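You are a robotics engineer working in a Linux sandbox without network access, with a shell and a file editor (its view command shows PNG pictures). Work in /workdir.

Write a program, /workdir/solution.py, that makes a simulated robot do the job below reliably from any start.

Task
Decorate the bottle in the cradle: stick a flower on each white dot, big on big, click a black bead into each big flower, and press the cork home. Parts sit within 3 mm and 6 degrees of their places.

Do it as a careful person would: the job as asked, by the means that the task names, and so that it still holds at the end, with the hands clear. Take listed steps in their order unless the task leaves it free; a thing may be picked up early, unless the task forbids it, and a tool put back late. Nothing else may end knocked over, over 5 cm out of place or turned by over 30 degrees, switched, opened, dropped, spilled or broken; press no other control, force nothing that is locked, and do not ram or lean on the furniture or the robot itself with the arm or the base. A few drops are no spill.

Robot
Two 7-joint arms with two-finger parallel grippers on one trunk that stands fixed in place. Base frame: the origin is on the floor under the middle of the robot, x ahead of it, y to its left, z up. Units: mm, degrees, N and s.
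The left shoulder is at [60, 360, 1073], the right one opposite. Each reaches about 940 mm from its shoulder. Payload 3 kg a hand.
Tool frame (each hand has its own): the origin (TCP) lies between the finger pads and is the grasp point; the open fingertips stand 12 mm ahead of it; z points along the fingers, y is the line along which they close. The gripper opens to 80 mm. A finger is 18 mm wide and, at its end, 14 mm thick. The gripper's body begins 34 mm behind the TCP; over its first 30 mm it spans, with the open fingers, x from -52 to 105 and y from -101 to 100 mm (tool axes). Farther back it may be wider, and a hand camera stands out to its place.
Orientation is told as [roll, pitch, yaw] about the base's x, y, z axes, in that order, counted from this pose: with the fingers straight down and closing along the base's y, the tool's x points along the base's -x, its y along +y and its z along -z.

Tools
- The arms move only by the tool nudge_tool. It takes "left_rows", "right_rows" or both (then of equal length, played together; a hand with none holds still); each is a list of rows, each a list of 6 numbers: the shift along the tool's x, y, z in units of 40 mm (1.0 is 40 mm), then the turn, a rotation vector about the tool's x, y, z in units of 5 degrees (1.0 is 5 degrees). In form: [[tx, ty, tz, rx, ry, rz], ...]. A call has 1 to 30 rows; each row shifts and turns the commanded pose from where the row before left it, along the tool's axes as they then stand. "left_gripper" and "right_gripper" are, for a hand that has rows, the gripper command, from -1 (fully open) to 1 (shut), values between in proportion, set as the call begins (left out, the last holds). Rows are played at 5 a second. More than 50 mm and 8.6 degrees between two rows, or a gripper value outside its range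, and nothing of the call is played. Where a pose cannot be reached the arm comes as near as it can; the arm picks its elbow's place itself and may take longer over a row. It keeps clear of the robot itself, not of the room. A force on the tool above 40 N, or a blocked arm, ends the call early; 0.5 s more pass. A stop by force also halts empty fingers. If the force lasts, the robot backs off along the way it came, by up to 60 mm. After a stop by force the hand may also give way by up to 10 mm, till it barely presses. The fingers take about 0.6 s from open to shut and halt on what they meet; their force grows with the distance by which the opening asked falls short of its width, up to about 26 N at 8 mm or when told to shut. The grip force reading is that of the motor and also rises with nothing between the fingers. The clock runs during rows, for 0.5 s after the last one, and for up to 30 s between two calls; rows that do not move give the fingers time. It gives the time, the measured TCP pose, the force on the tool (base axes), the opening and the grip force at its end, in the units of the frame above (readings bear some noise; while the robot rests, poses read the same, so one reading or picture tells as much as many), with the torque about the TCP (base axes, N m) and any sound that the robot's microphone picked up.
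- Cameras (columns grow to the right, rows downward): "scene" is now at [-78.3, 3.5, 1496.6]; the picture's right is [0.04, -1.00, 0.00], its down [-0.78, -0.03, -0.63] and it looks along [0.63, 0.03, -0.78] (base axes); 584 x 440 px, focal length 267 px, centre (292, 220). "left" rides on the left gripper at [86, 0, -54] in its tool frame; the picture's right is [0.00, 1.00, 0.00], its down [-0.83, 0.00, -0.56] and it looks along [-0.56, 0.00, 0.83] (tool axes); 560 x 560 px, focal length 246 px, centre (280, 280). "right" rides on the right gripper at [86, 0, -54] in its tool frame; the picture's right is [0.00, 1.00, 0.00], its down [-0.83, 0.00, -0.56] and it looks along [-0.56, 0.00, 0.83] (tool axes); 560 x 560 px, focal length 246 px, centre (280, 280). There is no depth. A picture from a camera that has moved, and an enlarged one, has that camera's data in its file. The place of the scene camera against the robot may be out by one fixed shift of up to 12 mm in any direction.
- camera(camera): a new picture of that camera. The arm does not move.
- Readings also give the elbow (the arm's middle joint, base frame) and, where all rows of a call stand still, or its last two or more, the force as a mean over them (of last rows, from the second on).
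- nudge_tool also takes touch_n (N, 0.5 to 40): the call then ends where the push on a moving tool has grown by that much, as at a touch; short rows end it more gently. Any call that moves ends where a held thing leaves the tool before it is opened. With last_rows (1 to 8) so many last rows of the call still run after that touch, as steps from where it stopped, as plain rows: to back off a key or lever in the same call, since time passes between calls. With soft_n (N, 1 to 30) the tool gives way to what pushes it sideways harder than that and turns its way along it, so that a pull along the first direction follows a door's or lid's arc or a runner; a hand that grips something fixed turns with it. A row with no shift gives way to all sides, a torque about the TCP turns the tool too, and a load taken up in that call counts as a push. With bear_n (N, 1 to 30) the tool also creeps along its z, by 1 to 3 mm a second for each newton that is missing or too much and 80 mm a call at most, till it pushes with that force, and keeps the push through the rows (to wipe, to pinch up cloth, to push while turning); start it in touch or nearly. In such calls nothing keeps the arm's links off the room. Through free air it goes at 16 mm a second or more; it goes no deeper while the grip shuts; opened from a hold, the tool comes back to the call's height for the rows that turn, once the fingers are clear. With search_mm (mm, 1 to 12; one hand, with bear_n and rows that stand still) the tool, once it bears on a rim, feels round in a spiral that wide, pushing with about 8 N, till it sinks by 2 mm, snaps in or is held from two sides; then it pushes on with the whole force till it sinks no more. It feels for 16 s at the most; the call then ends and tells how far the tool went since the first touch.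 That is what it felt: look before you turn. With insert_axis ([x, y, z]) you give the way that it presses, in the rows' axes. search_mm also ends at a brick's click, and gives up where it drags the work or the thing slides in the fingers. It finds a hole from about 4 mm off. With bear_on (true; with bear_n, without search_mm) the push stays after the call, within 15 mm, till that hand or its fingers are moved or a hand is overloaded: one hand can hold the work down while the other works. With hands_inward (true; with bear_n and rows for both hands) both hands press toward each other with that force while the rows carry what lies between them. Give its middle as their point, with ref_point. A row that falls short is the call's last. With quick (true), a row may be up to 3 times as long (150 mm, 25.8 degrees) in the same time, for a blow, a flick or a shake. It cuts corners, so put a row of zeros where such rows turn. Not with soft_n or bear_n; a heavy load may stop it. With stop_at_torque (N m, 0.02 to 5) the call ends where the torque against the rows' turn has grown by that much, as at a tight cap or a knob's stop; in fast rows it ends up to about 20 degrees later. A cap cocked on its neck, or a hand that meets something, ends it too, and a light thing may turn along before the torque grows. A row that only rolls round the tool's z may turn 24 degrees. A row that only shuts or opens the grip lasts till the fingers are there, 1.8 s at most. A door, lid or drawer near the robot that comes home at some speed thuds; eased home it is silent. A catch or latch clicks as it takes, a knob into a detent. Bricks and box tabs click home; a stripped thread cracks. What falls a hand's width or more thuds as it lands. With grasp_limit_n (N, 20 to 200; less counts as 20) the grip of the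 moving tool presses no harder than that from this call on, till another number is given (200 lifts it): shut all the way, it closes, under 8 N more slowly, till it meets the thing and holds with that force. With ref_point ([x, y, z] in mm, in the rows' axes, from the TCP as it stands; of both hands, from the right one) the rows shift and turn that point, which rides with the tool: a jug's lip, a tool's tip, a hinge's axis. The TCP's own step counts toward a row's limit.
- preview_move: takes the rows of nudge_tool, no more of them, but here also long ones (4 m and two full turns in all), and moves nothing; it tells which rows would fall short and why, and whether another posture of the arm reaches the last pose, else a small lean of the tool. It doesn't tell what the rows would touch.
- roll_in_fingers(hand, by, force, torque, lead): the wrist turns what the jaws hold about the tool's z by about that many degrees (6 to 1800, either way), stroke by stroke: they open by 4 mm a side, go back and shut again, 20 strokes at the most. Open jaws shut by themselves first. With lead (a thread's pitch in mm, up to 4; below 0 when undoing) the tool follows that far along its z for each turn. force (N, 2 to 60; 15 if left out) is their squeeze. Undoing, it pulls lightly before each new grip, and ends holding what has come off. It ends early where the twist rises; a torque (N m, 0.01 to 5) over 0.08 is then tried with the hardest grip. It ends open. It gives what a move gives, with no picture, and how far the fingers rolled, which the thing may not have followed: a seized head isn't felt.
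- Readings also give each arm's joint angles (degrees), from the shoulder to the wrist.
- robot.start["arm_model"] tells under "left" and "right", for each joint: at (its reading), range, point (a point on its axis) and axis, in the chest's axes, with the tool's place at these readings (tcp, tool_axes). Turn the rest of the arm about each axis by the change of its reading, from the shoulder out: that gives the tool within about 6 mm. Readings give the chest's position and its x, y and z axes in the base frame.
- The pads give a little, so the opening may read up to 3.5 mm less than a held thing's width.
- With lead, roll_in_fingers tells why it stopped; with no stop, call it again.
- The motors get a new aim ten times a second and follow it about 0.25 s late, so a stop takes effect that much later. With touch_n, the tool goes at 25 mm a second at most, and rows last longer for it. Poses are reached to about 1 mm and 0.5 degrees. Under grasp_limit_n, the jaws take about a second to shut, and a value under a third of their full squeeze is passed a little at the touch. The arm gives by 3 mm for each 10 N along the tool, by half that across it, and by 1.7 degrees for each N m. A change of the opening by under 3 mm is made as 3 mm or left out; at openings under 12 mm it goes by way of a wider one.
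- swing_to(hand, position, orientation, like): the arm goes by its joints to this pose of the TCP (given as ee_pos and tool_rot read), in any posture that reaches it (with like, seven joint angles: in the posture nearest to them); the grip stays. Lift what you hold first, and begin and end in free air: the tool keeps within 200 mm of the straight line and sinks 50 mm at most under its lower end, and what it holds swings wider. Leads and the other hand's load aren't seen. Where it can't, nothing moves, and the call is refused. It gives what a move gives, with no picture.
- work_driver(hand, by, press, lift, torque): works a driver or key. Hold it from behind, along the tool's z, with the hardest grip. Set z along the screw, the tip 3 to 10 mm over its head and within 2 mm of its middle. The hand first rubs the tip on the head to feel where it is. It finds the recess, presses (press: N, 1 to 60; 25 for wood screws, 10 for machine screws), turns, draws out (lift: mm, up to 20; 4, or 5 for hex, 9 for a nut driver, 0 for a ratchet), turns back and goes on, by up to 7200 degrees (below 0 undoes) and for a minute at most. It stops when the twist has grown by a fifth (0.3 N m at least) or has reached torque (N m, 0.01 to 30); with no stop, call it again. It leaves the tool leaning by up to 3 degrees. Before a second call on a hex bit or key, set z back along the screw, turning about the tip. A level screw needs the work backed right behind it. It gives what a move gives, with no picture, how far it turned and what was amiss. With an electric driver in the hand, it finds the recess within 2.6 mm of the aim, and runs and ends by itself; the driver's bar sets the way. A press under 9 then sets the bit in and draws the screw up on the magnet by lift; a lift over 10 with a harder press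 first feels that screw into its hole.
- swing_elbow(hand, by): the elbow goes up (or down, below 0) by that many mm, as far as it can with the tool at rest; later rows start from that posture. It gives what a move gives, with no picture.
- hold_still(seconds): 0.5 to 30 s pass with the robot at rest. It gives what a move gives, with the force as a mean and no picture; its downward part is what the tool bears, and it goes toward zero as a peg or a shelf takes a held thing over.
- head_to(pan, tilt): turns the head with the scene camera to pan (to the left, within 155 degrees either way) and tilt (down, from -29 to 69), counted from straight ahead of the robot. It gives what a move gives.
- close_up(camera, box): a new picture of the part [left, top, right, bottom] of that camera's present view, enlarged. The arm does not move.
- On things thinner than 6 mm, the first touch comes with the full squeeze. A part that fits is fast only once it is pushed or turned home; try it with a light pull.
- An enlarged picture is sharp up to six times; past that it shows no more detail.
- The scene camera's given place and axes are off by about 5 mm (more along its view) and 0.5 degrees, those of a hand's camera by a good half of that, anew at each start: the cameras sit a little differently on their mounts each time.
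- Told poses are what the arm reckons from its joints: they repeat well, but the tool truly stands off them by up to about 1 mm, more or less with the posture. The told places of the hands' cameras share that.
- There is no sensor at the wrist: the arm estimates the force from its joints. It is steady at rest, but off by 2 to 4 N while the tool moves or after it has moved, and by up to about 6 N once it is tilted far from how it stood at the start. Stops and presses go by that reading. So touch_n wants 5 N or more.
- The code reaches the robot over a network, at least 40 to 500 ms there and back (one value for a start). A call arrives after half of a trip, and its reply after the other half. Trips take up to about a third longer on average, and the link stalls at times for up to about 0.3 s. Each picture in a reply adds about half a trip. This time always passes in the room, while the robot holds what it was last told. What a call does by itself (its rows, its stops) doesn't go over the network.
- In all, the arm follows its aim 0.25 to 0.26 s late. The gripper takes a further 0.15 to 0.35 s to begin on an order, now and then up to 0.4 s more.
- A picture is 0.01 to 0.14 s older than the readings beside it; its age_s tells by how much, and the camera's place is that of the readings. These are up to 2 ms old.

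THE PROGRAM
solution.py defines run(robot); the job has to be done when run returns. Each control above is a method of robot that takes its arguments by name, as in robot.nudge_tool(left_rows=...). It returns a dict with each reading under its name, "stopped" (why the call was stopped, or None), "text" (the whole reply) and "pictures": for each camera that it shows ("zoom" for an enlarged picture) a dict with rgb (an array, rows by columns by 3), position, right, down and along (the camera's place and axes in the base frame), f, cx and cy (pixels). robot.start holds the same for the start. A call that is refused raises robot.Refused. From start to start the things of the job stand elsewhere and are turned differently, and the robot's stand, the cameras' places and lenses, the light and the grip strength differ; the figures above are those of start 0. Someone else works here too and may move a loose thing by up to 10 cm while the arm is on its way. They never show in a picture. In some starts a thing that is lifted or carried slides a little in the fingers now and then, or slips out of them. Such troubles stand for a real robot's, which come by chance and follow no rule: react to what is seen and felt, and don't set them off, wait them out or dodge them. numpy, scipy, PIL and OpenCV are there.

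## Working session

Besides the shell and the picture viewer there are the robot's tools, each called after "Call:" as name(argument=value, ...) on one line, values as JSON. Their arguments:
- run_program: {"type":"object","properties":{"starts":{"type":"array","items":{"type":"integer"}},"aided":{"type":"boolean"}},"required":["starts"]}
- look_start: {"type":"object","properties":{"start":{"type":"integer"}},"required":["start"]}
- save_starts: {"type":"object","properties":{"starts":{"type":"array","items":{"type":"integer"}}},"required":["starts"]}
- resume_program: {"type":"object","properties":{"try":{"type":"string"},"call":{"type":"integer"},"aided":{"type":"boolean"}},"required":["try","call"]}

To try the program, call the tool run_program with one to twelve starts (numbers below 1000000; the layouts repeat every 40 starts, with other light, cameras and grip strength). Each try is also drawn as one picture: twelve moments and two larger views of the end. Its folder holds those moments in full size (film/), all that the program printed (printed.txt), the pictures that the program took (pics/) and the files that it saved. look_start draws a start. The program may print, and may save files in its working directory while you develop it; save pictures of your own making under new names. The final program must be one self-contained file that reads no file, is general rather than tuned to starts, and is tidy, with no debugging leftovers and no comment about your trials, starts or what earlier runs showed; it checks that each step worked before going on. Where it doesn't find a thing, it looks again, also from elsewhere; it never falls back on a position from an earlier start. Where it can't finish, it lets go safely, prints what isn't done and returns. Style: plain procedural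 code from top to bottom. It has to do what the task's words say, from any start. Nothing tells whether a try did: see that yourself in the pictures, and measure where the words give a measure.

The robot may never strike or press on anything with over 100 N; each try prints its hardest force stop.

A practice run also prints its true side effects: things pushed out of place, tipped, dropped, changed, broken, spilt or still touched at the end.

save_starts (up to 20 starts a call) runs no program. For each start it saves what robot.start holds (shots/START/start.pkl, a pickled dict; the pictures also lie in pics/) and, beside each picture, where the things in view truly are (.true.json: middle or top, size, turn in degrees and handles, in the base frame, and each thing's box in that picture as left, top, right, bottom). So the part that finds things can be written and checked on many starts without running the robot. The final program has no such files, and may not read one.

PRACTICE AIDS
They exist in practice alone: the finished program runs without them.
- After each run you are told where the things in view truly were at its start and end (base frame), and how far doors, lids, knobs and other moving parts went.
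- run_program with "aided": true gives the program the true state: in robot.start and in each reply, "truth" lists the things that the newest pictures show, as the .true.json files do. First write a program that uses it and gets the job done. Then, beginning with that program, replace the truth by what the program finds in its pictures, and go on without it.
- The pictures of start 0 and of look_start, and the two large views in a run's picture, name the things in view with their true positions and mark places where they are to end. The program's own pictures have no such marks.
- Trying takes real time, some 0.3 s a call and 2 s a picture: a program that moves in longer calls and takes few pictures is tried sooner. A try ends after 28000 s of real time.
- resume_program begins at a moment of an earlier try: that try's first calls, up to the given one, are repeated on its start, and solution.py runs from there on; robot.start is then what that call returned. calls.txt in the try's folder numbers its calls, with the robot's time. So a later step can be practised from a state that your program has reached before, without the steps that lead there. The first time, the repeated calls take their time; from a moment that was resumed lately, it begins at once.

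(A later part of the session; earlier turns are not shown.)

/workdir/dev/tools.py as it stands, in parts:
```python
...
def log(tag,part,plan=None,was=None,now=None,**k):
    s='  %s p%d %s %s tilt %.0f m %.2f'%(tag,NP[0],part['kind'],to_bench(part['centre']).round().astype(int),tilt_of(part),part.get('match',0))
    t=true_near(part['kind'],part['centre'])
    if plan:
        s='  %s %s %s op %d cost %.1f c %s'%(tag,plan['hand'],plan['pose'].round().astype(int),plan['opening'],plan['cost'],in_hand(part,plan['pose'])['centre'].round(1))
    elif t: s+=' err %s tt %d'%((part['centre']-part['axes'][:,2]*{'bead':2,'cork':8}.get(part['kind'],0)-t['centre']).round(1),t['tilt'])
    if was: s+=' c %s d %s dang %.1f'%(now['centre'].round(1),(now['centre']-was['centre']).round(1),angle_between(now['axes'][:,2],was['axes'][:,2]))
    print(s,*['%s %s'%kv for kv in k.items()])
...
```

Call:
run_program(starts=[111,31,71,151], aided=true)

```text
start 111: the program ran to its end; ended at 1744 s after 981 calls; force stops 0; side effects: none; picture: runs/054_start111/film.png
truly, at the start (base frame, mm): big resin flower middle [749.0, -48.0, 773.0], turned 169.0 degrees; big resin flower middle [837.0, -316.0, 764.0], turned -56.0 degrees; big resin flower middle [695.0, -259.0, 771.0], turned 81.0 degrees; small resin flower middle [848.0, -88.0, 774.0], turned 148.0 degrees; small resin flower middle [706.0, 115.0, 773.0], turned -33.0 degrees; small resin flower middle [685.0, 41.0, 764.0], turned 177.0 degrees; centre bead middle [686.0, 188.0, 766.0], turned 73.0 degrees; centre bead middle [767.0, 44.0, 775.0], turned 123.0 degrees; centre bead middle [793.0, 337.0, 766.0], turned 85.0 degrees; bottle cork middle [854.0, 276.0, 785.0], turned -180.0 degrees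; stem-painted bottle middle [850.0, 57.0, 791.0], turned 0.0 degrees; flower project board middle [820.0, 30.0, 776.0], turned -90.0 degrees
truly, at the end (base frame, mm): big resin flower middle [827.0, 64.0, 817.0], turned 173.0 degrees; big resin flower middle [841.0, 19.0, 817.0], turned 12.0 degrees; big resin flower middle [871.0, 50.0, 818.0], turned -36.0 degrees; small resin flower middle [876.0, 4.0, 817.0], turned 107.0 degrees; small resin flower middle [857.0, -28.0, 817.0], turned -30.0 degrees; small resin flower middle [824.0, -13.0, 817.0], turned -170.0 degrees; centre bead middle [841.0, 19.0, 825.0], turned -168.0 degrees; centre bead middle [871.0, 50.0, 825.0], turned 130.0 degrees; centre bead middle [827.0, 64.0, 825.0], turned 167.0 degrees; bottle cork middle [849.0, 154.0, 791.0], turned 180.0 degrees
truly, parts that move: banding wheel plate turns from 0 (shut) to 180 (open) degrees: -0 at the start, -0 to -0 on the way, -0 at the end; fan vanes turns from 0 (shut) to 180 (open) degrees: 0 at the start, 0 to 0 on the way, 0 at the end; fan speed dial turns from 0 (shut) to 120 (open) degrees: 0 at the start, 0 to 0 on the way, 0 at the end

start 31: the program ran to its end; ended at 1311 s after 901 calls; force stops 0; side effects: none; picture: runs/054_start31/film.png
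truly, at the start (base frame, mm): big resin flower middle [749.0, -48.0, 773.0], turned 169.0 degrees; big resin flower middle [837.0, -316.0, 764.0], turned -56.0 degrees; big resin flower middle [695.0, -259.0, 771.0], turned 81.0 degrees; small resin flower middle [848.0, -88.0, 774.0], turned 148.0 degrees; small resin flower middle [706.0, 115.0, 773.0], turned -33.0 degrees; small resin flower middle [685.0, 41.0, 764.0], turned 177.0 degrees; centre bead middle [686.0, 188.0, 766.0], turned 73.0 degrees; centre bead middle [767.0, 44.0, 775.0], turned 123.0 degrees; centre bead middle [793.0, 337.0, 766.0], turned 85.0 degrees; bottle cork middle [854.0, 276.0, 785.0], turned -180.0 degrees; stem-painted bottle middle [850.0, 57.0, 791.0], turned 0.0 degrees; flower project board middle [820.0, 30.0, 776.0], turned -90.0 degrees
truly, at the end (base frame, mm): big resin flower middle [829.0, 65.0, 817.0], turned 174.0 degrees; big resin flower middle [842.0, 19.0, 817.0], turned 19.0 degrees; big resin flower middle [871.0, 51.0, 817.0], turned 72.0 degrees; small resin flower middle [876.0, 6.0, 817.0], turned 108.0 degrees; small resin flower middle [858.0, -27.0, 817.0], turned 30.0 degrees; small resin flower middle [825.0, -16.0, 817.0], turned 156.0 degrees; centre bead middle [842.0, 19.0, 825.0], turned -166.0 degrees; centre bead middle [871.0, 51.0, 825.0], turned 150.0 degrees; centre bead middle [829.0, 65.0, 825.0], turned -152.0 degrees; bottle cork middle [850.0, 155.0, 791.0], turned 180.0 degrees
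truly, parts that move: banding wheel plate turns from 0 (shut) to 180 (open) degrees: -0 at the start, -0 to -0 on the way, -0 at the end; fan vanes turns from 0 (shut) to 180 (open) degrees: 0 at the start, 0 to 0 on the way, 0 at the end; fan speed dial turns from 0 (shut) to 120 (open) degrees: 0 at the start, 0 to 0 on the way, 0 at the end

start 71: the program ran to its end; ended at 1741 s after 1037 calls; force stops 0; side effects: none; picture: runs/054_start71/film.png
truly, at the start (base frame, mm): big resin flower middle [749.0, -48.0, 773.0], turned 169.0 degrees; big resin flower middle [837.0, -316.0, 764.0], turned -56.0 degrees; big resin flower middle [695.0, -259.0, 771.0], turned 81.0 degrees; small resin flower middle [848.0, -88.0, 774.0], turned 148.0 degrees; small resin flower middle [706.0, 115.0, 773.0], turned -33.0 degrees; small resin flower middle [685.0, 41.0, 764.0], turned 177.0 degrees; centre bead middle [686.0, 188.0, 766.0], turned 73.0 degrees; centre bead middle [767.0, 44.0, 775.0], turned 123.0 degrees; centre bead middle [793.0, 337.0, 766.0], turned 85.0 degrees; bottle cork middle [854.0, 276.0, 785.0], turned -180.0 degrees; stem-painted bottle middle [850.0, 57.0, 791.0], turned 0.0 degrees; flower project board middle [820.0, 30.0, 776.0], turned -90.0 degrees
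truly, at the end (base frame, mm): big resin flower middle [829.0, 67.0, 817.0], turned 174.0 degrees; big resin flower middle [842.0, 21.0, 817.0], turned -9.0 degrees; big resin flower middle [873.0, 52.0, 817.0], turned 66.0 degrees; small resin flower middle [878.0, 7.0, 817.0], turned 107.0 degrees; small resin flower middle [858.0, -26.0, 817.0], turned -30.0 degrees; small resin flower middle [825.0, -14.0, 817.0], turned 150.0 degrees; centre bead middle [842.0, 21.0, 825.0], turned 139.0 degrees; centre bead middle [873.0, 52.0, 825.0], turned -173.0 degrees; centre bead middle [829.0, 67.0, 825.0], turned -107.0 degrees; bottle cork middle [850.0, 157.0, 791.0], turned 180.0 degrees
truly, parts that move: banding wheel plate turns from 0 (shut) to 180 (open) degrees: -0 at the start, -0 to -0 on the way, -0 at the end; fan vanes turns from 0 (shut) to 180 (open) degrees: 0 at the start, 0 to 0 on the way, 0 at the end; fan speed dial turns from 0 (shut) to 120 (open) degrees: 0 at the start, 0 to 0 on the way, 0 at the end

start 151: the program ran to its end; ended at 3336 s after 2565 calls; force stops 0; side effects: none; picture: runs/054_start151/film.png
truly, at the start (base frame, mm): big resin flower middle [749.0, -48.0, 773.0], turned 169.0 degrees; big resin flower middle [837.0, -316.0, 764.0], turned -56.0 degrees; big resin flower middle [695.0, -259.0, 771.0], turned 81.0 degrees; small resin flower middle [848.0, -88.0, 774.0], turned 148.0 degrees; small resin flower middle [706.0, 115.0, 773.0], turned -33.0 degrees; small resin flower middle [685.0, 41.0, 764.0], turned 177.0 degrees; centre bead middle [686.0, 188.0, 766.0], turned 73.0 degrees; centre bead middle [767.0, 44.0, 775.0], turned 123.0 degrees; centre bead middle [793.0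, 337.0, 766.0], turned 85.0 degrees; bottle cork middle [854.0, 276.0, 785.0], turned -180.0 degrees
truly, at the end (base frame, mm): big resin flower middle [828.0, 67.0, 817.0], turned 173.0 degrees; big resin flower middle [842.0, 21.0, 817.0], turned 18.0 degrees; big resin flower middle [872.0, 52.0, 817.0], turned 72.0 degrees; small resin flower middle [1009.0, 74.0, 764.0], turned -36.0 degrees; small resin flower middle [825.0, -14.0, 817.0], turned -83.0 degrees; small resin flower middle [876.0, 6.0, 817.0], turned 138.0 degrees; centre bead middle [842.0, 21.0, 825.0], turned 162.0 degrees; centre bead middle [872.0, 52.0, 825.0], turned 147.0 degrees; centre bead middle [828.0, 67.0, 825.0], turned 177.0 degrees; bottle cork middle [849.0, 156.0, 791.0], turned 180.0 degrees
truly, parts that move: banding wheel plate turns from 0 (shut) to 180 (open) degrees: -0 at the start, -0 to -0 on the way, -0 at the end; fan vanes turns from 0 (shut) to 180 (open) degrees: 0 at the start, 0 to 0 on the way, 0 at the end; fan speed dial turns from 0 (shut) to 120 (open) degrees: 0 at the start, 0 to 0 on the way, 0 at the end
```

```bash
cd /workdir; for d in runs/054_*; do echo $d; grep -v "^  \|^Trace\|^Refused\|^swing\|felt\|^closer" $d/out.txt | sed 's/ z26 t0//g; s/ z34 t0//g' | cut -c1-200; done; python3 t31.py 054; grep -c skid runs/054_*/log.txt
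```

```text
runs/054_start111
slid small [ 0.1 -0.1] by [-0.5 -0.7] home 1 after own
off small [ 1.  -2.6] by [ 0.9 -2.5] home 1 after own
slid small [1.9 0.5] by [0.7 1.4] home 1 after own
off small [3.3 0.6] by [1.4 0.1] home 1 after own
slid small [1.7 0.2] by [ 0.7 -1.3] home 1 after own
slid small [ 1.4 -1.2] by [-0.3 -1.4] home 1 after own
off small [ 1.6 -2.4] by [ 0.2 -1.2] home 1 after own
slid small [0.7 1.2] by [0.8 0.9] home 1 after own
slid small [-0.7 -1.6] by [-0.7 -0.3] home 1 after cork
off small [-2.7  1.3] by [-3.5  0. ] home 0 after cork
slid small [-0.6  0.2] by [0.1 1.8] home 1 after own
off small [-2.8  1.3] by [-0.1  0. ] home 0 after small
off small [-2.8  1.3] by [ 0.  -0.1] home 0 after small
HOME 1111011111 tries [1, 1, 1, 4, 12, 2, 2, 2, 2, 1] real 1656
FINAL bi 0.5, bi 0.9, bi 1.3 z27 t2, sm 0.7, sm 1.2, sm 3.7, be 0.9, be 1.3 z34 t2, be 0.5, cork [-104.    0.    0.] t90 y180
! tilt_test: it found no way there; nothing moved
runs/054_start151
! fill: the flower did not get down to its dot
! fill: the flower did not get down to its dot
gone small 0.00
! fill: no loose small flower was found
! fill: no loose small flower was found
! fill: no loose small flower was found
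! fill: no loose small flower was found
! fill: no loose small flower was found
! fill: no loose small flower was found
! fill: no loose small flower was found
! fill: no loose small flower was found
! fill: no loose small flower was found
! fill: no loose small flower was found
! fill: no loose small flower was found
! fill: no loose small flower was found
off small [-3.7 -0.8] by [-4.1 -0.2] home 1 after cork
HOME 1111101111 tries [1, 1, 1, 8, 2, 12, 2, 2, 2, 1] real 2799
FINAL bi 0.9, bi 0.9, bi 0.4, sm 138.4 z-27 t0, sm 1.8, sm 0.7, be 0.9, be 0.4, be 0.9, cork [-104.    0.    0.] t90 y180
! tilt_test: it found no way there; nothing moved
runs/054_start31
slid small [ 1.5 -0.5] by [ 0.8 -1.1] home 1 after own
slid small [ 0.6 -1.3] by [-0.9 -0.9] home 1 after own
slid small [-0.7 -1.2] by [-1.3  0.1] home 1 after own
slid small [ 1.3 -1.6] by [ 2.  -0.4] home 1 after own
off small [ 0.8 -2.5] by [-0.4 -0.9] home 1 after own
slid small [0.8 1.1] by [-0.4  1.8] home 1 after own
slid small [-1.3 -1.4] by [-1.  -0.2] home 1 after cork
slid small [-1.3 -0.6] by [-0.   0.8] home 1 after own
HOME 1111111111 tries [1, 1, 1, 4, 9, 2, 2, 2, 2, 1] real 1290
FINAL bi 1.6, bi 0.5, bi 1.3, sm 1.6, sm 1.3, sm 1.7, be 0.5, be 1.3, be 1.6, cork [-104.    1.    0.] t90 y180
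! tilt_test: it found no way there; nothing moved
runs/054_start71
! fill: the flower did not get down to its dot
! put_aside: there is no way to lay the big flower down
! fill: the flower did not get down to its dot
slid small [1.2 0.1] by [ 0.2 -0.8] home 1 after own
off small [ 2.4 -0.2] by [ 1.2 -0.4] home 1 after own
slid small [-1. -1.] by [-1.1 -0.4] home 1 after cork
slid small [-0.  -1.1] by [-1.3 -0. ] home 1 after cork
slid small [-0.7  1.6] by [0.2 2.6] home 1 after own
slid small [-0.8 -2. ] by [-0.7 -1. ] home 1 after own
off small [-0.7 -2.3] by [ 0.1 -0.2] home 1 after own
HOME 1111111111 tries [1, 1, 1, 4, 9, 2, 2, 2, 2, 1] real 1655
FINAL bi 0.7, bi 0.5, bi 1.3, sm 0.9, sm 0.4, sm 0.8, be 0.5, be 1.3, be 0.7, cork [-104.    0.    0.] t90 y180
! tilt_test: it found no way there; nothing moved
61 [0.70710678 1.31529464 2.02237484 2.37697286 3.29818131]
4.3 054_start151 ('small', [47.0, 27.0]) [ 870.   10.  837.    0.   47. -180.] [-4.   1.6] [ 0.  -0.1] [ 0.9  0.7 20.8] [ -2.7   1.2 -14.6] 1.6
2.6 054_start111 ('small', [47.0, 27.0]) [ 867.    4.  837.   -0.   47. -180.] [-2.5 -0.8] [-0.2  0.6] [-1.   0.7 18.7] [ -0.8   2.5 -13.1] 1.8
2.5 054_start71 ('small', [47.0, 27.0]) [ 870.    7.  838.    0.   47. -180.] [-2.5 -0.2] [-0.4  0.1] [-0.7 -0.6 18.1] [ -1.2   1.1 -13.8] 1.9
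2.4 054_start151 ('small', [47.0, 27.0]) [ 870.   11.  837.    0.   47. -180.] [-2.3  0.6] [-0.5  0. ] [-0.9  0.8 18.8] [ -1.2   1.7 -11.4] 1.5
2.1 054_start71 ('small', [47.0, 26.0]) [870.  10. 838.   2.  47. 194.] [-1.4 -1.5] [-1.2 -0.6] [ 0.6 -0.2 19.5] [ -2.1  -1.6 -17.1] 2.5
2.0 054_start111 ('small', [48.0, 26.0]) [870.  12. 838.   2.  47. 193.] [-2.   0.4] [-0.7 -0.4] [-0.1  1.4 19. ] [ -1.5  -2.  -14.7] 1.3
2.0 054_start31 ('small', [47.0, 27.0]) [ 868.    6.  837.    0.   47. -180.] [-2.   0.3] [-2.1  0.1] [-1.1  2.1 18.2] [ -1.1   3.1 -14.9] 2.2
1.9 054_start151 ('small', [47.0, 27.0]) [ 869.    6.  837.   -0.   47. -180.] [-1.9 -0.3] [-1.1 -0.2] [-0.4 -0.8 19.3] [ -0.9   2.5 -12.5] 1.1
1.9 054_start31 ('small', [48.0, 27.0]) [869.  10. 837.   1.  47. 187.] [-1.8  0.6] [-0.1 -0.3] [ 0.  -0.6 18.9] [ -1.2  -3.6 -13.4] 0.8
1.8 054_start31 ('small', [67.0, -27.0]) [ 827.   -8.  838.    0.   33. -180.] [ 0.9 -1.6] [-0.3  0.1] [ 0.2 -2.  19.4] [ -1.    1.3 -14.2] 2.6
1.7 054_start71 ('small', [47.0, 27.0]) [ 872.    8.  838.   -1.   47. -187.] [-1.6 -0.7] [-0.8 -0.2] [-0.4 -1.5 18.6] [ -1.5   2.1 -12.4] 1.4
1.7 054_start31 ('small', [47.0, 27.0]) [ 869.    6.  837.    0.   47. -180.] [-1.7 -0.4] [0.  0.7] [-0.3  1.3 18.7] [ -1.7   1.5 -14.8] 1.9
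1.7 054_start31 ('big', [-0.0, 23.0]) [ 869.   58.  838.    0.   37. -180.] [-1.5  0.7] [ 0.2 -0.1] [ 1.3  0.8 19.1] [ -2.8   1.1 -12.5] 4.0
1.5 054_start31 ('small', [68.0, -27.0]) [830. -11. 837.  -1.  23. 186.] [1.5 0.2] [0.4 0.6] [-0.3 -0.9 18.5] [ -2.2  -2.1 -15.7] 1.2
1.4 054_start71 ('big', [-0.0, 21.0]) [ 872.   57.  849.   -0.   37. -180.] [-1.3  0.6] [-0.1 -0.9] [ 3.3 -0.7 17.8] [ -2.    0.6 -11. ] 3.8
1.3 054_start31 ('small', [67.0, -27.0]) [ 828.  -11.  838.    0.   33. -180.] [0.2 1.3] [-0.3 -0.5] [ 0.8  0.6 19.1] [ -1.2   1.6 -13. ] 1.1
1.2 054_start151 ('big', [-0.0, 22.0]) [ 872.   58.  848.    0.   37. -180.] [-1.2  0. ] [ 0.5 -0.3] [ 2.5  0.1 19.1] [ -3.    1.1 -14.9] 3.7
1.1 054_start71 ('big', [-0.0, 22.0]) [ 870.   57.  838.   -0.   37. -180.] [-1.1 -0.1] [-0.5  0.1] [ 1.4  0.6 18.4] [ -3.3   1.  -14.4] 3.8
1.1 054_start151 ('big', [-0.0, 24.0]) [ 870.   58.  837.    0.   37. -180.] [-1.   0.4] [0.  0.1] [ 3.9 -0.2 18.4] [ -2.3   1.2 -13.6] 4.5
1.0 054_start111 ('big', [-0.0, 23.0]) [ 869.   57.  838.   -0.   37. -180.] [-0.9  0.5] [-0.6  0. ] [ 3.1  0.7 19. ] [ -2.3   2.  -13.9] 4.3
1.0 054_start111 ('small', [47.0, 27.0]) [ 869.    4.  837.   -0.   47. -180.] [-0.9  0.5] [0.1 0.8] [-1.4  1.6 18.1] [ -2.3   0.2 -13.2] 1.7
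1.0 054_start111 ('small', [67.0, -27.0]) [ 827.   -9.  838.    0.   33. -180.] [-1.   0.2] [-0.5 -0.5] [-0.4 -0.6 18.3] [ -1.7   1.8 -13.2] 2.2
1.0 054_start31 ('small', [67.0, -26.0]) [ 829.  -10.  838.    0.   33. -180.] [ 0. -1.] [-0.3  0. ] [-1.3 -1.  18.8] [ -1.6   1.5 -12.9] 1.7
1.0 054_start71 ('small', [66.0, -27.0]) [ 829.  -10.  838.    0.   33. -180.] [ 0.7 -0.7] [-0.9  0.1] [-0.3 -0.3 18.5] [ -1.    1.3 -14. ] 0.9
0.9 054_start31 ('small', [67.0, -27.0]) [ 827.  -10.  838.    0.   33. -180.] [-0.3  0.9] [0.2 0.3] [ 0.3  0.5 19.1] [ -1.7   0.8 -15.5] 0.8
20 40 45 0.65 1.84 2.4
40 90 16 1.81 4.31 2.1
runs/054_start111/log.txt:7
runs/054_start151/log.txt:4
runs/054_start31/log.txt:7
runs/054_start71/log.txt:8
```

```bash
cd /workdir; d=runs/054_start151; grep -n "gone small" $d/log.txt | head -1; n=$(grep -n "gone small" $d/log.txt | head -1 | cut -d: -f1); sed -n $((n-75)),$((n+2))p $d/log.txt | grep -v "    x " | cut -c1-200; sed -n 1,80p src/d_shapes.py
```

```text
229:# gone small 0.00
  hover p57 small [146  -4 -17] tilt 0 m 0.87 err [-0.6 -0.2 -0.6] tt 4
   at grip [ 0.3 -0.1 -0.  -0.2 -0.5  0.1]
  held p58 small [58  1 48] tilt 14 m 0.84 err [-0.7 -0.3 -1.1] tt 4 c [-7.1 -0.   9.9] d [-0.1 -0.  -0.1] dang 13.9
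   dot [-0.1 -0.1  0. ] 6.1 1.0
the flower did not get down to its dot
# ! fill: the flower did not get down to its dot
   parked right [ 110   60 -147  150   28   86  -54]
# swing right [ 110   60 -147  150   28   86  -54] away False
   swung right [-24 -49   0 152   0  77 -24] [ 330. -480. 1130.    0.    0.    0.]
  check p60 [ 0.1 -0.1  0. ] yaw -0.3 misfit 0.41 paint 1.00 right [  11   59   29   60  -42   39 -152]
   TRUE bottle [0.8 0.1 0.4] tilt 90 yaw 0.0
   seat p60 big [-14 -22  26] tilt 0 m 0.76 err [-0.8 -0.3 -0.1] tt 0 off [0.2 0.5]
   seat p60 big [ 1 23 26] tilt 1 m 0.87 err [-0.2  0.1 -0. ] tt 0 off [0.7 0. ]
   seat p60 big [32 -7 26] tilt 1 m 0.77 err [-0.3 -0.7 -0. ] tt 0 off [-0.6  1. ]
SEAT small [47. 26. 22.] try 1 t 459
  fit p63 small [ 119 -100  -17] tilt 2 m 0.93 err [-0.6  0.3  0.7] tt 0
  plan left [ 748  -61  785    0   45 -180] op 23 cost 6.4 c [-6.7  0.5  9.6]
   parked right [-10 -50 -11 152  -9  78 -15]
  hover p65 small [120 -99 -17] tilt 0 m 0.92 err [-0.3  0.9  0.2] tt 0
   at grip [-0.1 -0.  -0.  -0.1  0.1 -0.1]
  held p66 small [39  0 49] tilt 14 m 0.58 err [-0.3  0.7 -1.3] tt 0 c [-6.8  0.1  9.5] d [-0.1  0.1 -0.1] dang 14.2
   dot [0.2 0.1 0. ] 6.0 1.0
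the flower did not get down to its dot
# ! fill: the flower did not get down to its dot
   parked left [-15 -50  -7 153  -6  77 -18]
  check p68 [-0.2 -0.3  0. ] yaw 0.1 misfit 0.34 paint 1.00 left [  12   46   15   78  -38   34 -133]
   TRUE bottle [1.5 0.4 0.5] tilt 90 yaw 0.0
   seat p68 big [-14 -22  26] tilt 0 m 0.75 err [-1.   0.2 -0.2] tt 0 off [0.4 0.6]
   seat p68 big [ 1 23 26] tilt 1 m 0.88 err [-0.6  0.5 -0.1] tt 0 off [0.9 0. ]
   seat p68 big [31 -8 26] tilt 1 m 0.74 err [-0.7 -0.1 -0.2] tt 0 off [-0.5  1. ]
   parked left [-17 -49  -6 152  -4  77 -20]
SEAT small [47. 26. 22.] try 2 t 527
  fit p71 small [198 -82 -15] tilt 1 m 0.92 err [-0.3 -0.7  0.4] tt 0
  plan left [ 768 -140  787    0   35 -201] op 23 cost 8.2 c [-5.5  0.5 10.3]
   parked right [-19 -50  -4 153  -3  77 -21]
  hover p73 small [198 -81 -16] tilt 0 m 0.92 err [-0.2  0.  -0.3] tt 0
   at grip [ 0.3  0.3  0.2  0.3 -0.2  0.4]
  held p74 small [38  6 48] tilt 0 m 0.50 err [-0.7  0.5  0.3] tt 1 c [-5.6  0.2 10.6] d [0.2 0.2 0.2] dang 0.8
   dot [ 0.6 -0.3  0. ] 6.1 1.0
  contact p76 small [48 27 26] tilt 0 m 0.77 err [-0.5  0.5 -1. ] tt 1 off [ 0.2 -0.5  0.6  0.3  0.2 -0.2] miss [ 0.3 -0.4 -0. ]
  released p77 small [47 27 26] tilt 0 m 0.88 err [-0.6  0.9 -0. ] tt 0 miss [ 0.2 -0.1 -0. ]
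  check p78 [-0.3 -0.2  0. ] yaw 0.1 misfit 0.34 paint 1.00 left [  -5   49   34   81  -44   30 -154]
   TRUE bottle [1.5 0.4 0.5] tilt 90 yaw 0.0
   seat p78 big [-14 -22  26] tilt 0 m 0.74 err [-0.9  0.3 -0.3] tt 0 off [0.3 0.6]
   seat p78 big [ 1 23 26] tilt 1 m 0.86 err [-0.5  0.5 -0.2] tt 0 off [0.9 0. ]
   seat p78 big [31 -7 26] tilt 1 m 0.76 err [-0.6 -0.  -0.2] tt 0 off [-0.5  1. ]
   seat p78 small [48 27 26] tilt 0 m 0.66 err [-0.7  0.5 -0. ] tt 0 off [ 0.8 -0.1]
SEAT small [47. 27. 22.] try 3 t 572
   press pose [ 869.9   10.5  837.2    0.    47.4 -180. ]
     push 0.0 [871.2  10.2 840.7] [0. 0. 0.] False
     push 3.2 [870.7  10.5 837.5] [ 0.8 -0.1  0.3] False
     push 4.1 [869.9  10.4 836.7] [-0.2  0.5  3.4] False
     push 4.3 [869.4  10.7 836.5] [0.4 0.3 7.7] False
     push 4.3 [869.   10.8 836.5] [ 0.5 -0.3 10.2] False
     push 4.4 [868.4  10.8 836.5] [ 0.1  0.  16.8] False
     push 4.8 [867.6  11.1 836.1] [ 0.6 -0.5 15.7] False
     push 13.5 [866.5  12.  827.5] [ 1.6 -0.6  7.2] False
     push 13.5 [866.5  11.7 827.5] [ 1.4  0.  10.5] False
     skid [-0.9 -0.1  0. ]
     push 13.5 [865.7  11.6 827.5] [ 0.8 -0.3 13.9] False
     push 13.6 [865.3  11.9 827.5] [ 0.4 -0.1 17.2] False
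     push 13.6 [865.3  11.9 827.5] [ 0.4 -0.2 17.1] False
     push 13.5 [865.9  12.  827.5] [ 0.9  0.8 20.8] False
   give [ -2.7   1.2 -14.6] reached [865.9  12.  827.5] [ 0.9  0.7 20.8]
   pressed 8.7
  check p79 [-0.1 -0.4  0. ] yaw 0.1 misfit 0.35 paint 1.00 left [   7   47   22   78  -44   36 -130]
   TRUE bottle [1.4 0.5 0.5] tilt 90 yaw 0.0
   seat p79 big [-14 -22  26] tilt 0 m 0.73 err [-1.1  0.1 -0.3] tt 0 off [0.3 0.6]
   seat p79 big [ 1 23 26] tilt 1 m 0.88 err [-0.6  0.4 -0.2] tt 0 off [0.9 0.1]
   seat p79 big [32 -8 26] tilt 1 m 0.79 err [-0.8 -0.2 -0.2] tt 0 off [-0.5  1. ]
# closer small 0.00
   seat p80 small [48 26 26] tilt 0 m 0.00 err [ 33.1 -16.6  -0. ] tt 0 off [ 0.8 -0.1]
a small flower has left its place
# gone small 0.00
SEAT small [47. 26. 22.] try 4 t 612
  fit p83 small [  17 -165  -25] tilt 4 m 0.73 err [-0.2  0.9  1.3] tt 0
# ---------------------------------------------------------------- shapes

def revolved(profile, count=24):
    """Points round the z axis for a profile of (radius, z)."""
    angles = np.linspace(0, 2 * np.pi, count, endpoint=False)
    return np.array([[r * np.cos(a), r * np.sin(a), z] for r, z in profile for a in angles])


def flower_shape(spread, length, width):
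    """Five oval petals with rounded tops, the first one along x."""
    profile = [(0.92, -4.5), (1, -2), (0.99, 2.1), (0.86, 3.6), (0.55, 4.5)]
    petal = revolved(profile) * [length, width, 1] + [spread, 0, 0]
    petal = np.vstack([petal, revolved([(2, -4.5), (2, 4.5)], 10)])
    return [petal @ turn(UP * 72 * k).T for k in range(5)]


def bottle_shape():
    """The flat bottle on its side, in the bench frame."""
    rings = [(-52, 22, 18), (-48, 34, 20), (-38, 46.5, 22), (-24, 51.5, 22), (94, 47.5, 22),
             (100, 45, 20), (102.5, 40, 16)]
    angles = np.linspace(0, 2 * np.pi, 40, endpoint=False)
    across, high = [np.sign(w) * np.abs(w) ** 0.5 for w in (np.cos(angles), np.sin(angles))]
    body = [np.c_[np.full(len(angles), u), across * v, high * z] for u, v, z in rings]
    neck = revolved([(13.5, -102), (15, -100), (17.5, -86)])[:, [2, 0, 1]]
    return [np.vstack(body), neck]


# A shape is a list of convex pieces. A part has its origin in the middle of the band where it
# is gripped, and goes in along its -z.
HEADS = {"bead": [(5.35, -3.9), (5.8, -3.3), (5.8, 3.5), (3.4, 6)],
         "cork": [(14.5, -9.5), (15.9, -8.5), (15.9, 7.5), (13.8, 9.5)]}
SHAPES = {
    "big": flower_shape(8.7, 5.25, 5.45),
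    "small": flower_shape(5.35, 3.65, 3.55),
    "bead": [revolved(HEADS["bead"]), revolved([(1.5, -9.9), (2.25, -8.6), (2.25, -3)])],
    "cork": [revolved(HEADS["cork"]), revolved([(8.5, -25.5), (10.5, -23), (10.5, -9)])],
    "bottle": bottle_shape()}
COMPASS = np.array([[np.cos(a), np.sin(a)] for a in np.arange(48) * np.pi / 24])


def points_of(part):
    return np.vstack(SHAPES[part["kind"]]) @ part["axes"].T + part["centre"]


def radius_of(part):
    return SHAPES[part["kind"]][0][:, 0].max()


def thickness_of(part):
    return np.ptp(np.vstack(SHAPES[part["kind"]]), axis=0).min()


def top_of(part):
    return part["centre"] + part["axes"][:, 2] * SHAPES[part["kind"]][0][:, 2].max()


def tilt_of(part):
    return angle_between(part["axes"][:, 2], UP)


def outline_of(view, pixels):
    """How far a patch of pixels reaches in each direction of the picture."""
    hull = cv2.convexHull(pixels.astype(np.float32))[:, 0]
    ends = hull[(hull @ COMPASS.T).argmax(0)]
    inside = ((ends > 2) & (ends < np.array(view["rgb"].shape[1::-1]) - 2)).all(1)
    return {"view": view, "reach": (ends * COMPASS).sum(1) + 0.3, "use": inside}


def fit_shape(part, outlines, shift=(50, 50, 50), twist=(0.01, 0.01, 90), soft=1):
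    """Move a part till it fills its outlines.

    `shift` and `twist` tell how far it may be off along and about each axis of the room.
    The result has a "misfit" in mm.
    """
    def moved(x):
        return dict(part, centre=part["centre"] + x[:3], axes=turn(x[3:]) @ part["axes"])

    def misses(x):
        points = points_of(moved(x))
        return np.concatenate([
```

```bash
cd /workdir; cat > t33.py <<'EOF'
import re,glob,sys,numpy as np
def nums(s): return [float(x) for x in re.findall(r'-?\d+\.?\d*(?:e[+-]\d+)?',s)]
for d in sorted(sum([glob.glob('runs/%s*'%r) for r in sys.argv[1:]],[])):
    L=open(d+'/log.txt').read().split('\n')
    seat=None;cur=None;lie={}
    for l in L:
        if l.startswith('SEAT'): seat=l.split()[1], nums(l.split('try')[0])[:2]; cur=None
        elif 'press pose' in l and seat and seat[0]=='small': cur=dict(pose=nums(l),P=[],F=[],seat=seat)
        elif l.strip().startswith('push') and cur is not None:
            n=nums(l); cur['P'].append(n[1:4]); cur['F'].append(n[4:7])
        elif l.strip().startswith('give') and cur is not None:
            n=nums(l); cur['give']=n[:3]; cur['reached']=n[3:6]; cur['f']=n[6:9]
        elif l.strip().startswith('seat ') and ' small ' in l:
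            u=nums(l.split('small')[1])[0]; key=0 if u<57 else 1 if u<73 else 2
            off=np.array(nums(l.split('off')[1]))
            if cur and 'give' in cur and abs(u-cur['seat'][1][0])<6:
                P=np.array(cur['P']);F=np.array(cur['F']); k=np.argmax(F[:,2]>1.5)
                tr=lambda w:np.array([-w[1],w[0]]).round(1)
                print(d[5:],cur['seat'][1],np.round(cur['pose'][3:]),'first',tr(P[k]-cur['pose'][:3]),'tip',tr(np.array(cur['reached'])-P[k]),'flower',(off-lie.get(key,0)).round(1),'to',off,'F',tr(cur['f']),'z',cur['reached'][2]); cur=None
            lie[key]=off
EOF
python3 t33.py 054 053_start111 | sort -k2,2 -s
```

```text
053_start111 [47.0, 27.0] [  2. -37. -13.] first [-0.2 -0.4] tip [-0.1 -1. ] flower [ 0.1 -0.8] to [-0.8 -2.6] F [-1.3  1.9] z 836.6
053_start111 [47.0, 26.0] [  3. -37. -20.] first [-0.  -0.5] tip [-0.1 -2.3] flower [ 0.2 -2.6] to [ 0.7 -2.7] F [-0.4  0. ] z 836.4
054_start111 [47.0, 27.0] [  -0.   47. -180.] first [-0.6 -0.2] tip [ 0.8 -2.5] flower [0.1 1.8] to [-0.6  0.2] F [-0.7 -1. ] z 836.4
054_start111 [47.0, 27.0] [  -0.   47. -180.] first [-0.8  0.1] tip [-0.5 -0.9] flower [0. 0.] to [-0.6  0.2] F [-1.6 -1.4] z 836.7
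054_start151 [47.0, 27.0] [   0.   47. -180.] first [0.1 0. ] tip [-1.6 -4. ] flower [0. 0.] to [ 0.8 -0.1] F [-0.7  0.9] z 827.5
054_start151 [47.0, 27.0] [   0.   47. -180.] first [-0.  -0.5] tip [-0.6 -2.3] flower [0.1 0. ] to [ 0.5 -0.4] F [-0.8 -0.9] z 836.1
054_start151 [47.0, 27.0] [  -0.   47. -180.] first [ 0.2 -1.1] tip [ 0.3 -1.9] flower [0.  0.1] to [ 0.3 -0.1] F [ 0.8 -0.4] z 836.4
054_start31 [47.0, 27.0] [   0.   47. -180.] first [-0.1 -2.1] tip [-0.3 -2. ] flower [0.  0.8] to [-1.3 -0.6] F [-2.1 -1.1] z 836.0
054_start31 [47.0, 27.0] [   0.   47. -180.] first [-0.7  0. ] tip [ 0.4 -1.7] flower [0.1 0. ] to [-1.2 -0.6] F [-1.3 -0.3] z 836.1
054_start71 [47.0, 26.0] [  2.  47. 194.] first [ 0.6 -1.2] tip [ 1.5 -1.4] flower [0. 0.] to [ 0.  -0.4] F [0.2 0.6] z 836.9
054_start71 [47.0, 27.0] [   0.   47. -180.] first [-0.1 -0.4] tip [ 0.2 -2.5] flower [0.3 2.6] to [-0.7  1.6] F [ 0.6 -0.7] z 836.3
054_start71 [47.0, 27.0] [  -1.   47. -187.] first [ 0.2 -0.8] tip [ 0.7 -1.6] flower [-0.1  0. ] to [-0.8  1.6] F [ 1.5 -0.4] z 836.9
053_start111 [48.0, 26.0] [ -2. -52.  14.] first [-0.1 -1.7] tip [-0.9 -2.9] flower [0.1 0.2] to [-0.1 -1.4] F [-0.2 -0.5] z 837.2
053_start111 [48.0, 27.0] [  0. -52.   0.] first [-0.  -0.5] tip [-0.9 -5.6] flower [0. 0.] to [-0.2 -0.1] F [-1.6  0.1] z 831.8
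054_start111 [48.0, 26.0] [  2.  47. 193.] first [ 0.4 -0.7] tip [-0.4 -2. ] flower [ 0.2 -0.1] to [-0.1 -0.6] F [-1.4 -0.1] z 837.4
054_start31 [48.0, 27.0] [  1.  47. 187.] first [ 0.3 -0.1] tip [-0.6 -1.8] flower [0. 0.] to [-0.3 -1.1] F [0.6 0. ] z 836.2
054_start71 [66.0, -27.0] [   0.   33. -180.] first [-0.1 -0.9] tip [0.7 0.7] flower [ 1.2 -0.3] to [ 2.4 -0.2] F [ 0.3 -0.3] z 836.2
053_start111 [67.0, -27.0] [   2.   23. -191.] first [-0.7  0. ] tip [-0.   0.1] flower [-0.8 -0.5] to [ 0.1 -0.2] F [-0.8 -0.4] z 836.5
053_start111 [67.0, -27.0] [   2.   23. -197.] first [-0.2 -0.2] tip [-0.2 -0.4] flower [ 0.9 -0.4] to [ 1.  -0.6] F [-0.   0.9] z 836.4
053_start111 [67.0, -27.0] [   2.   23. -197.] first [ 0.6 -0.6] tip [-0.4  0. ] flower [ 0.8 -1.6] to [ 1.8 -2.2] F [0.7 0.5] z 836.6
053_start111 [67.0, -27.0] [ -1.  23. 186.] first [ 0.1 -0.1] tip [ 0.2 -0.6] flower [ 0.4 -0.5] to [ 1.1 -1.1] F [ 0.2 -0.5] z 837.1
054_start111 [67.0, -27.0] [   0.   33. -180.] first [-0.7  0.2] tip [-0.2 -0.4] flower [-0.5 -0.7] to [ 0.1 -0.1] F [-0.1  0.7] z 836.9
054_start111 [67.0, -27.0] [   0.   33. -180.] first [ 0.5 -0.5] tip [-0.2 -1. ] flower [ 0.9 -2.5] to [ 1.  -2.6] F [ 0.6 -0.4] z 836.9
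054_start111 [67.0, -27.0] [ -1.  23. 186.] first [0.4 0.3] tip [-0.   0.3] flower [0.7 1.3] to [1.9 0.5] F [ 1.3 -2.4] z 837.3
054_start111 [67.0, -27.0] [ -1.  23. 186.] first [ 0.5 -0.2] tip [ 0.3 -0.2] flower [1.4 0.1] to [3.3 0.6] F [-0.  -0.3] z 837.1
054_start111 [67.0, -27.0] [ -2.  23. 191.] first [-0.6 -0.6] tip [0.5 0. ] flower [ 0.7 -1.3] to [1.7 0.2] F [ 0.3 -0.5] z 836.5
054_start111 [67.0, -27.0] [ -1.  23. 186.] first [-0.3 -0.6] tip [-0.1  0.1] flower [-0.3 -1.4] to [ 1.4 -1.2] F [ 0.1 -0.8] z 836.5
054_start111 [67.0, -27.0] [ -2.  23. 191.] first [ 0.1 -0.7] tip [0.6 0.4] flower [0.8 0.9] to [0.7 1.2] F [0.6 0.7] z 836.7
054_start151 [67.0, -26.0] [  -0.   33. -180.] first [0.3 0.1] tip [-0.  -0.3] flower [ 0.  -0.2] to [0.4 1.6] F [0.5 0.7] z 836.6
054_start31 [67.0, -26.0] [   0.   33. -180.] first [-0.  -0.3] tip [1. 0.] flower [ 0.8 -1.1] to [ 1.5 -0.5] F [ 1.  -1.3] z 835.8
054_start31 [67.0, -27.0] [   0.   33. -180.] first [ 0.5 -0.3] tip [-1.3  0.2] flower [-0.9 -0.8] to [ 0.6 -1.3] F [-0.6  0.8] z 836.1
054_start31 [67.0, -27.0] [   0.   33. -180.] first [-0.3  0.2] tip [-0.9 -0.3] flower [-1.3  0.1] to [-0.7 -1.2] F [-0.5  0.3] z 835.9
054_start31 [67.0, -27.0] [   0.   33. -180.] first [-0.1 -0.3] tip [1.6 0.9] flower [ 2.  -0.4] to [ 1.3 -1.6] F [2.  0.2] z 836.1
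054_start31 [67.0, -27.0] [   0.   33. -180.] first [-0.3 -0.7] tip [-0.1  0.3] flower [-0.5 -0.9] to [ 0.8 -2.5] F [-0.4  0.6] z 836.0
054_start71 [67.0, -27.0] [   0.   33. -180.] first [-0.6 -1. ] tip [-0.1 -0.6] flower [ 0.2 -0.8] to [1.2 0.1] F [-0.3 -0.1] z 836.4
054_start71 [67.0, -27.0] [ -1.  23. 186.] first [ 0.2 -0.6] tip [-0.4  0. ] flower [ 0.  -0.2] to [ 1.3 -1. ] F [ 0.9 -0.4] z 836.3
054_start71 [67.0, -26.0] [  -0.   33. -180.] first [-0.2  0. ] tip [-0.8 -0.2] flower [-0.7 -0.9] to [-0.8 -2. ] F [-0.   1.2] z 836.5
054_start71 [67.0, -26.0] [  -0.   33. -180.] first [-0.1  0.1] tip [-0.  -0.5] flower [ 0.1 -0.3] to [-0.7 -2.3] F [0.7 1.1] z 836.4
053_start111 [68.0, -27.0] [ -1.  23. 186.] first [0.1 0.3] tip [-0.  -0.8] flower [-0.5 -1.1] to [-0.7 -2.2] F [-0.1 -0.7] z 837.0
053_start111 [68.0, -27.0] [ -1.  23. 186.] first [ 0.7 -0.7] tip [ 0.2 -0.3] flower [0.1 0. ] to [0.3 1.1] F [-0.1 -0.9] z 837.3
054_start111 [68.0, -27.0] [ -1.  23. 186.] first [-0.5  0.1] tip [ 0.5 -0.5] flower [ 0.2 -1.2] to [ 1.6 -2.4] F [1.1 0.3] z 836.6
054_start31 [68.0, -27.0] [ -1.  23. 186.] first [-0.6  0.4] tip [-0.2  1.5] flower [-0.5  1.7] to [0.8 1.1] F [ 0.9 -0.3] z 836.0
054_start31 [68.0, -27.0] [ -2.  23. 191.] first [-0.1  1. ] tip [-0.  0.] flower [-0.1  0.2] to [0.7 1.3] F [ 0.6 -1.1] z 836.4
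054_start71 [68.0, -26.0] [ -1.  23. 185.] first [ 0.4 -0.3] tip [ 0.2 -0.3] flower [-0.1  0.1] to [0.4 1.5] F [ 1.4 -0.9] z 836.9
053_start111 [79.0, 7.0] [  0.  30. 204.] first [ 0.1 -0.8] tip [ 0.1 -0.6] flower [0. 0.] to [0.3 0.8] F [-0.1  1.8] z 837.5
054_start31 [79.0, 8.0] [   0.   40. -210.] first [-0.2 -0.4] tip [-0.4 -0.6] flower [0. 0.] to [-0.1  0.6] F [0.1 1.1] z 836.8
054_start71 [79.0, 7.0] [  0.  30. 204.] first [-0.4 -0.1] tip [-0.1 -0.2] flower [0. 0.] to [0.6 1. ] F [-0.5  0. ] z 837.3
054_start111 [80.0, 7.0] [  0.  30. 204.] first [ 0.3 -0.5] tip [ 0.4 -0.5] flower [-0.1  0. ] to [0.2 0.9] F [0.8 2.7] z 837.8
```

```bash
cd /workdir; cat dev/ex23.py; cat dev/tools.py; ls dev; grep -h "after cork" runs/05[123]_*/out.txt | wc -l; grep "after cork" runs/05[0123]_*/out.txt | cut -c1-150
```

```text
real_run=run
def run(robot):
    spy(robot); quiet()
    real_run(robot)
    say('HOME %s tries %s real %d'%(''.join(str(int(s['home'])) for s in state['seats']),[s['tries'] for s in state['seats']],time.time()-T0))
    final_truth()
    attempt(tilt_test)
import pickle, time
T0=time.time(); PAINT=[]; REL=[]; TR=[]; NP=[0]; EV=[]; WHY=[]
TN={'big resin flower':'big','small resin flower':'small','centre bead':'bead','bottle cork':'cork','stem-painted bottle':'bottle','flower project board':'board'}
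def spy(robot):
    for name in ('camera','close_up'):
        def f(_g=getattr(robot,name),**k):
            r=_g(**k); NP[0]+=1
            if r.get('truth'): TR[:]=r['truth']
            return r
        setattr(robot,name,f)
def true_near(kind,c):
    T=[t for t in TR if FAMILY.get(TN.get(t['name']),TN.get(t['name']))==FAMILY.get(kind,kind)]
    return min(T,key=lambda t:np.linalg.norm(np.array(t['centre'])-c)) if T else None
def truth(kind,c):
    t=true_near(kind,c)
    if t: print('   TRUE',kind,((np.array(t['centre'])-c)@state['bench']['axes']).round(1),'tilt',t['tilt'],'yaw',t['yaw'])
def log(tag,part,plan=None,was=None,now=None,**k):
    s='  %s p%d %s %s tilt %.0f m %.2f'%(tag,NP[0],part['kind'],to_bench(part['centre']).round().astype(int),tilt_of(part),part.get('match',0))
    t=true_near(part['kind'],part['centre'])
    if plan:
        s='  %s %s %s op %d cost %.1f c %s'%(tag,plan['hand'],plan['pose'].round().astype(int),plan['opening'],plan['cost'],in_hand(part,plan['pose'])['centre'].round(1))
    elif t: s+=' err %s tt %d'%((part['centre']-part['axes'][:,2]*{'bead':2,'cork':8}.get(part['kind'],0)-t['centre']).round(1),t['tilt'])
    if was: s+=' c %s d %s dang %.1f'%(now['centre'].round(1),(now['centre']-was['centre']).round(1),angle_between(now['axes'][:,2],was['axes'][:,2]))
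    print(s,*['%s %s'%kv for kv in k.items()])
def heard(r):
    for line in r['text'].splitlines():
        if line.startswith('heard'): print('   SOUND',line[:100],r.get('heard'))
    if r['stopped'] and 'as much as was asked' not in r['stopped']: print('   STOP',r['stopped'])
def dump(tag,view,**k):
    v={a:b for a,b in view.items() if a not in ('flower','bead','cork','hidden','rgb','rims')}
    v['png']=cv2.imencode('.png',view['rgb'])[1]
    pickle.dump(dict(view=v,white=state[view['camera']]['white'],truth=list(TR),bench=state['bench'],**k),open('d_%03d_%s.pkl'%(NP[0],tag),'wb'))
def final_truth():
    T=[(TN.get(t['name']),t) for t in TR]
    b=[t for n,t in T if n=='bottle']
    if not b: return
    A=turn(UP*(b[0]['yaw']-90)); c=np.array(b[0]['centre'])
    D=np.array([(-14.3,-21.6),(31.8,-7.5),(-0.3,23.3),(66.6,-25.7),(46.6,27.3),(79.1,8.4)])
    out=[]
    for n,t in T:
        p=(np.array(t['centre'])-c)@A
        if n=='cork': out.append('cork %s t%d y%d'%(p.round(1),t['tilt'],(t['yaw']-b[0]['yaw'])%360))
        elif n in('big','small','bead'): out.append('%s %.1f z%.0f t%d'%(n[:2],np.linalg.norm(D-p[:2],axis=1).min(),p[2],t['tilt']))
    say('FINAL '+', '.join(out))
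def say(s):
    open('out.txt','a').write(s+'\n'); print('#',s)
def quiet():
    import builtins
    globals()['print']=lambda *a,**k: builtins.print(*a,**k,file=open('log.txt','a'))
def true_rel(part):
    f=true_near(part['kind'],part['centre']); b=true_near('bottle',part['centre'])
    if not f or not b: return np.full(3,np.nan)
    A=turn(UP*(b['yaw']-90))
    return state['bench']['axes']@((np.array(f['centre'])-b['centre'])@A)
robot_like=[9.5,-4,7,119,0,65,16]
def tilt_test():
    robot=state['robot']; h='left'
    def parse(tr):
        T=[(TN.get(t['name']),t) for t in tr]
        return [t for n,t in T if n=='bottle'][0],[(n,np.array(t['centre'])) for n,t in T if n in('big','small')]
    b,F=parse(TR); A=turn(UP*(b['yaw']-90)); c=np.array(b['centre'])
    for s in HANDS: attempt(park,s)
    before=[(n,(p-c)@A) for n,p in F]
    pivot=c+A@[102,0,-15]; grip=c+A@[-84,0,0]; v=A[:,1]
    yaw=b['yaw']-90; base=axes_of([0,0,0,0,0,yaw])
    def pose(t):
        a=angles_of(turn(v*(t*0.5-10))@base); return np.r_[pivot+turn(v*t)@(grip-pivot)+UP*0.2*t,a]
    robot.swing_to(hand=h,position=shifted(pose(0),UP*220)[:3].tolist(),orientation=pose(0)[3:].tolist(),like=robot_like); note(robot.hold_still(seconds=0.5))
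    go(h,[shifted(pose(0),UP*180)],opening=60); go(h,[shifted(pose(0),UP*40)]); go(h,[pose(0)],step=8)
    play(h,[STILL]*6,opening=0)
    print(state[h]['opening'],state[h]['pose'].round(),pose(0).round())
    for t in range(10,61,10):
        st=go(h,[pose(t-5),pose(t)],step=5); print(t,st,state[h]['opening'],state[h]['pose'].round(),pose(t).round(),state[h]['force'])
    robot.hold_still(seconds=3)
    tl=[t['tilt'] for t in robot.camera(camera='scene')['truth'] if TN.get(t['name']) in('bottle','big','small')]
    st2=go(h,[pose(t) for t in range(55,-1,-5)],step=10)
    set_opening(h,60); rise(h,120)
    go(h,[pose_with(c,CAMERA_PLACE+CAMERA_SIGHT*230,0,-30,yaw)],opening=80)
    b,F=parse(robot.camera(camera=h)['truth']); A=turn(UP*(b['yaw']-90)); c=np.array(b['centre'])
    after=np.array([(p-c)@A for n,p in F]).reshape(-1,3)
    say('TILT %s %s %s '%(st,st2,tl)+', '.join('%s v%.0f %s'%(n,p[1],'HELD' if np.linalg.norm(after-p,axis=1).min(initial=99)<3.5 else 'fell') for n,p in before if p[2]>20))
base.py
ex1.py
ex10.py
ex11.py
ex12.py
ex13.py
ex14.py
ex15.py
ex16.py
ex17.py
ex18.py
ex19.py
ex2.py
ex20.py
ex21.py
ex22.py
ex23.py
ex24.py
ex25.py
ex3.py
ex4.py
ex5.py
ex6.py
ex7.py
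ex8.py
ex9.py
exlib.py
full.py
h5.py
tools.py
3
runs/052_start32/out.txt:slid small [ 1.3 -0.2] by [ 0.6 -0.5] home 1 after cork
runs/053_start111/out.txt:slid small [-0.9 -1.8] by [-0.9 -0.3] home 1 after cork
runs/053_start111/out.txt:slid small [-0.  -1.4] by [-1.1 -0.1] home 1 after cork
```

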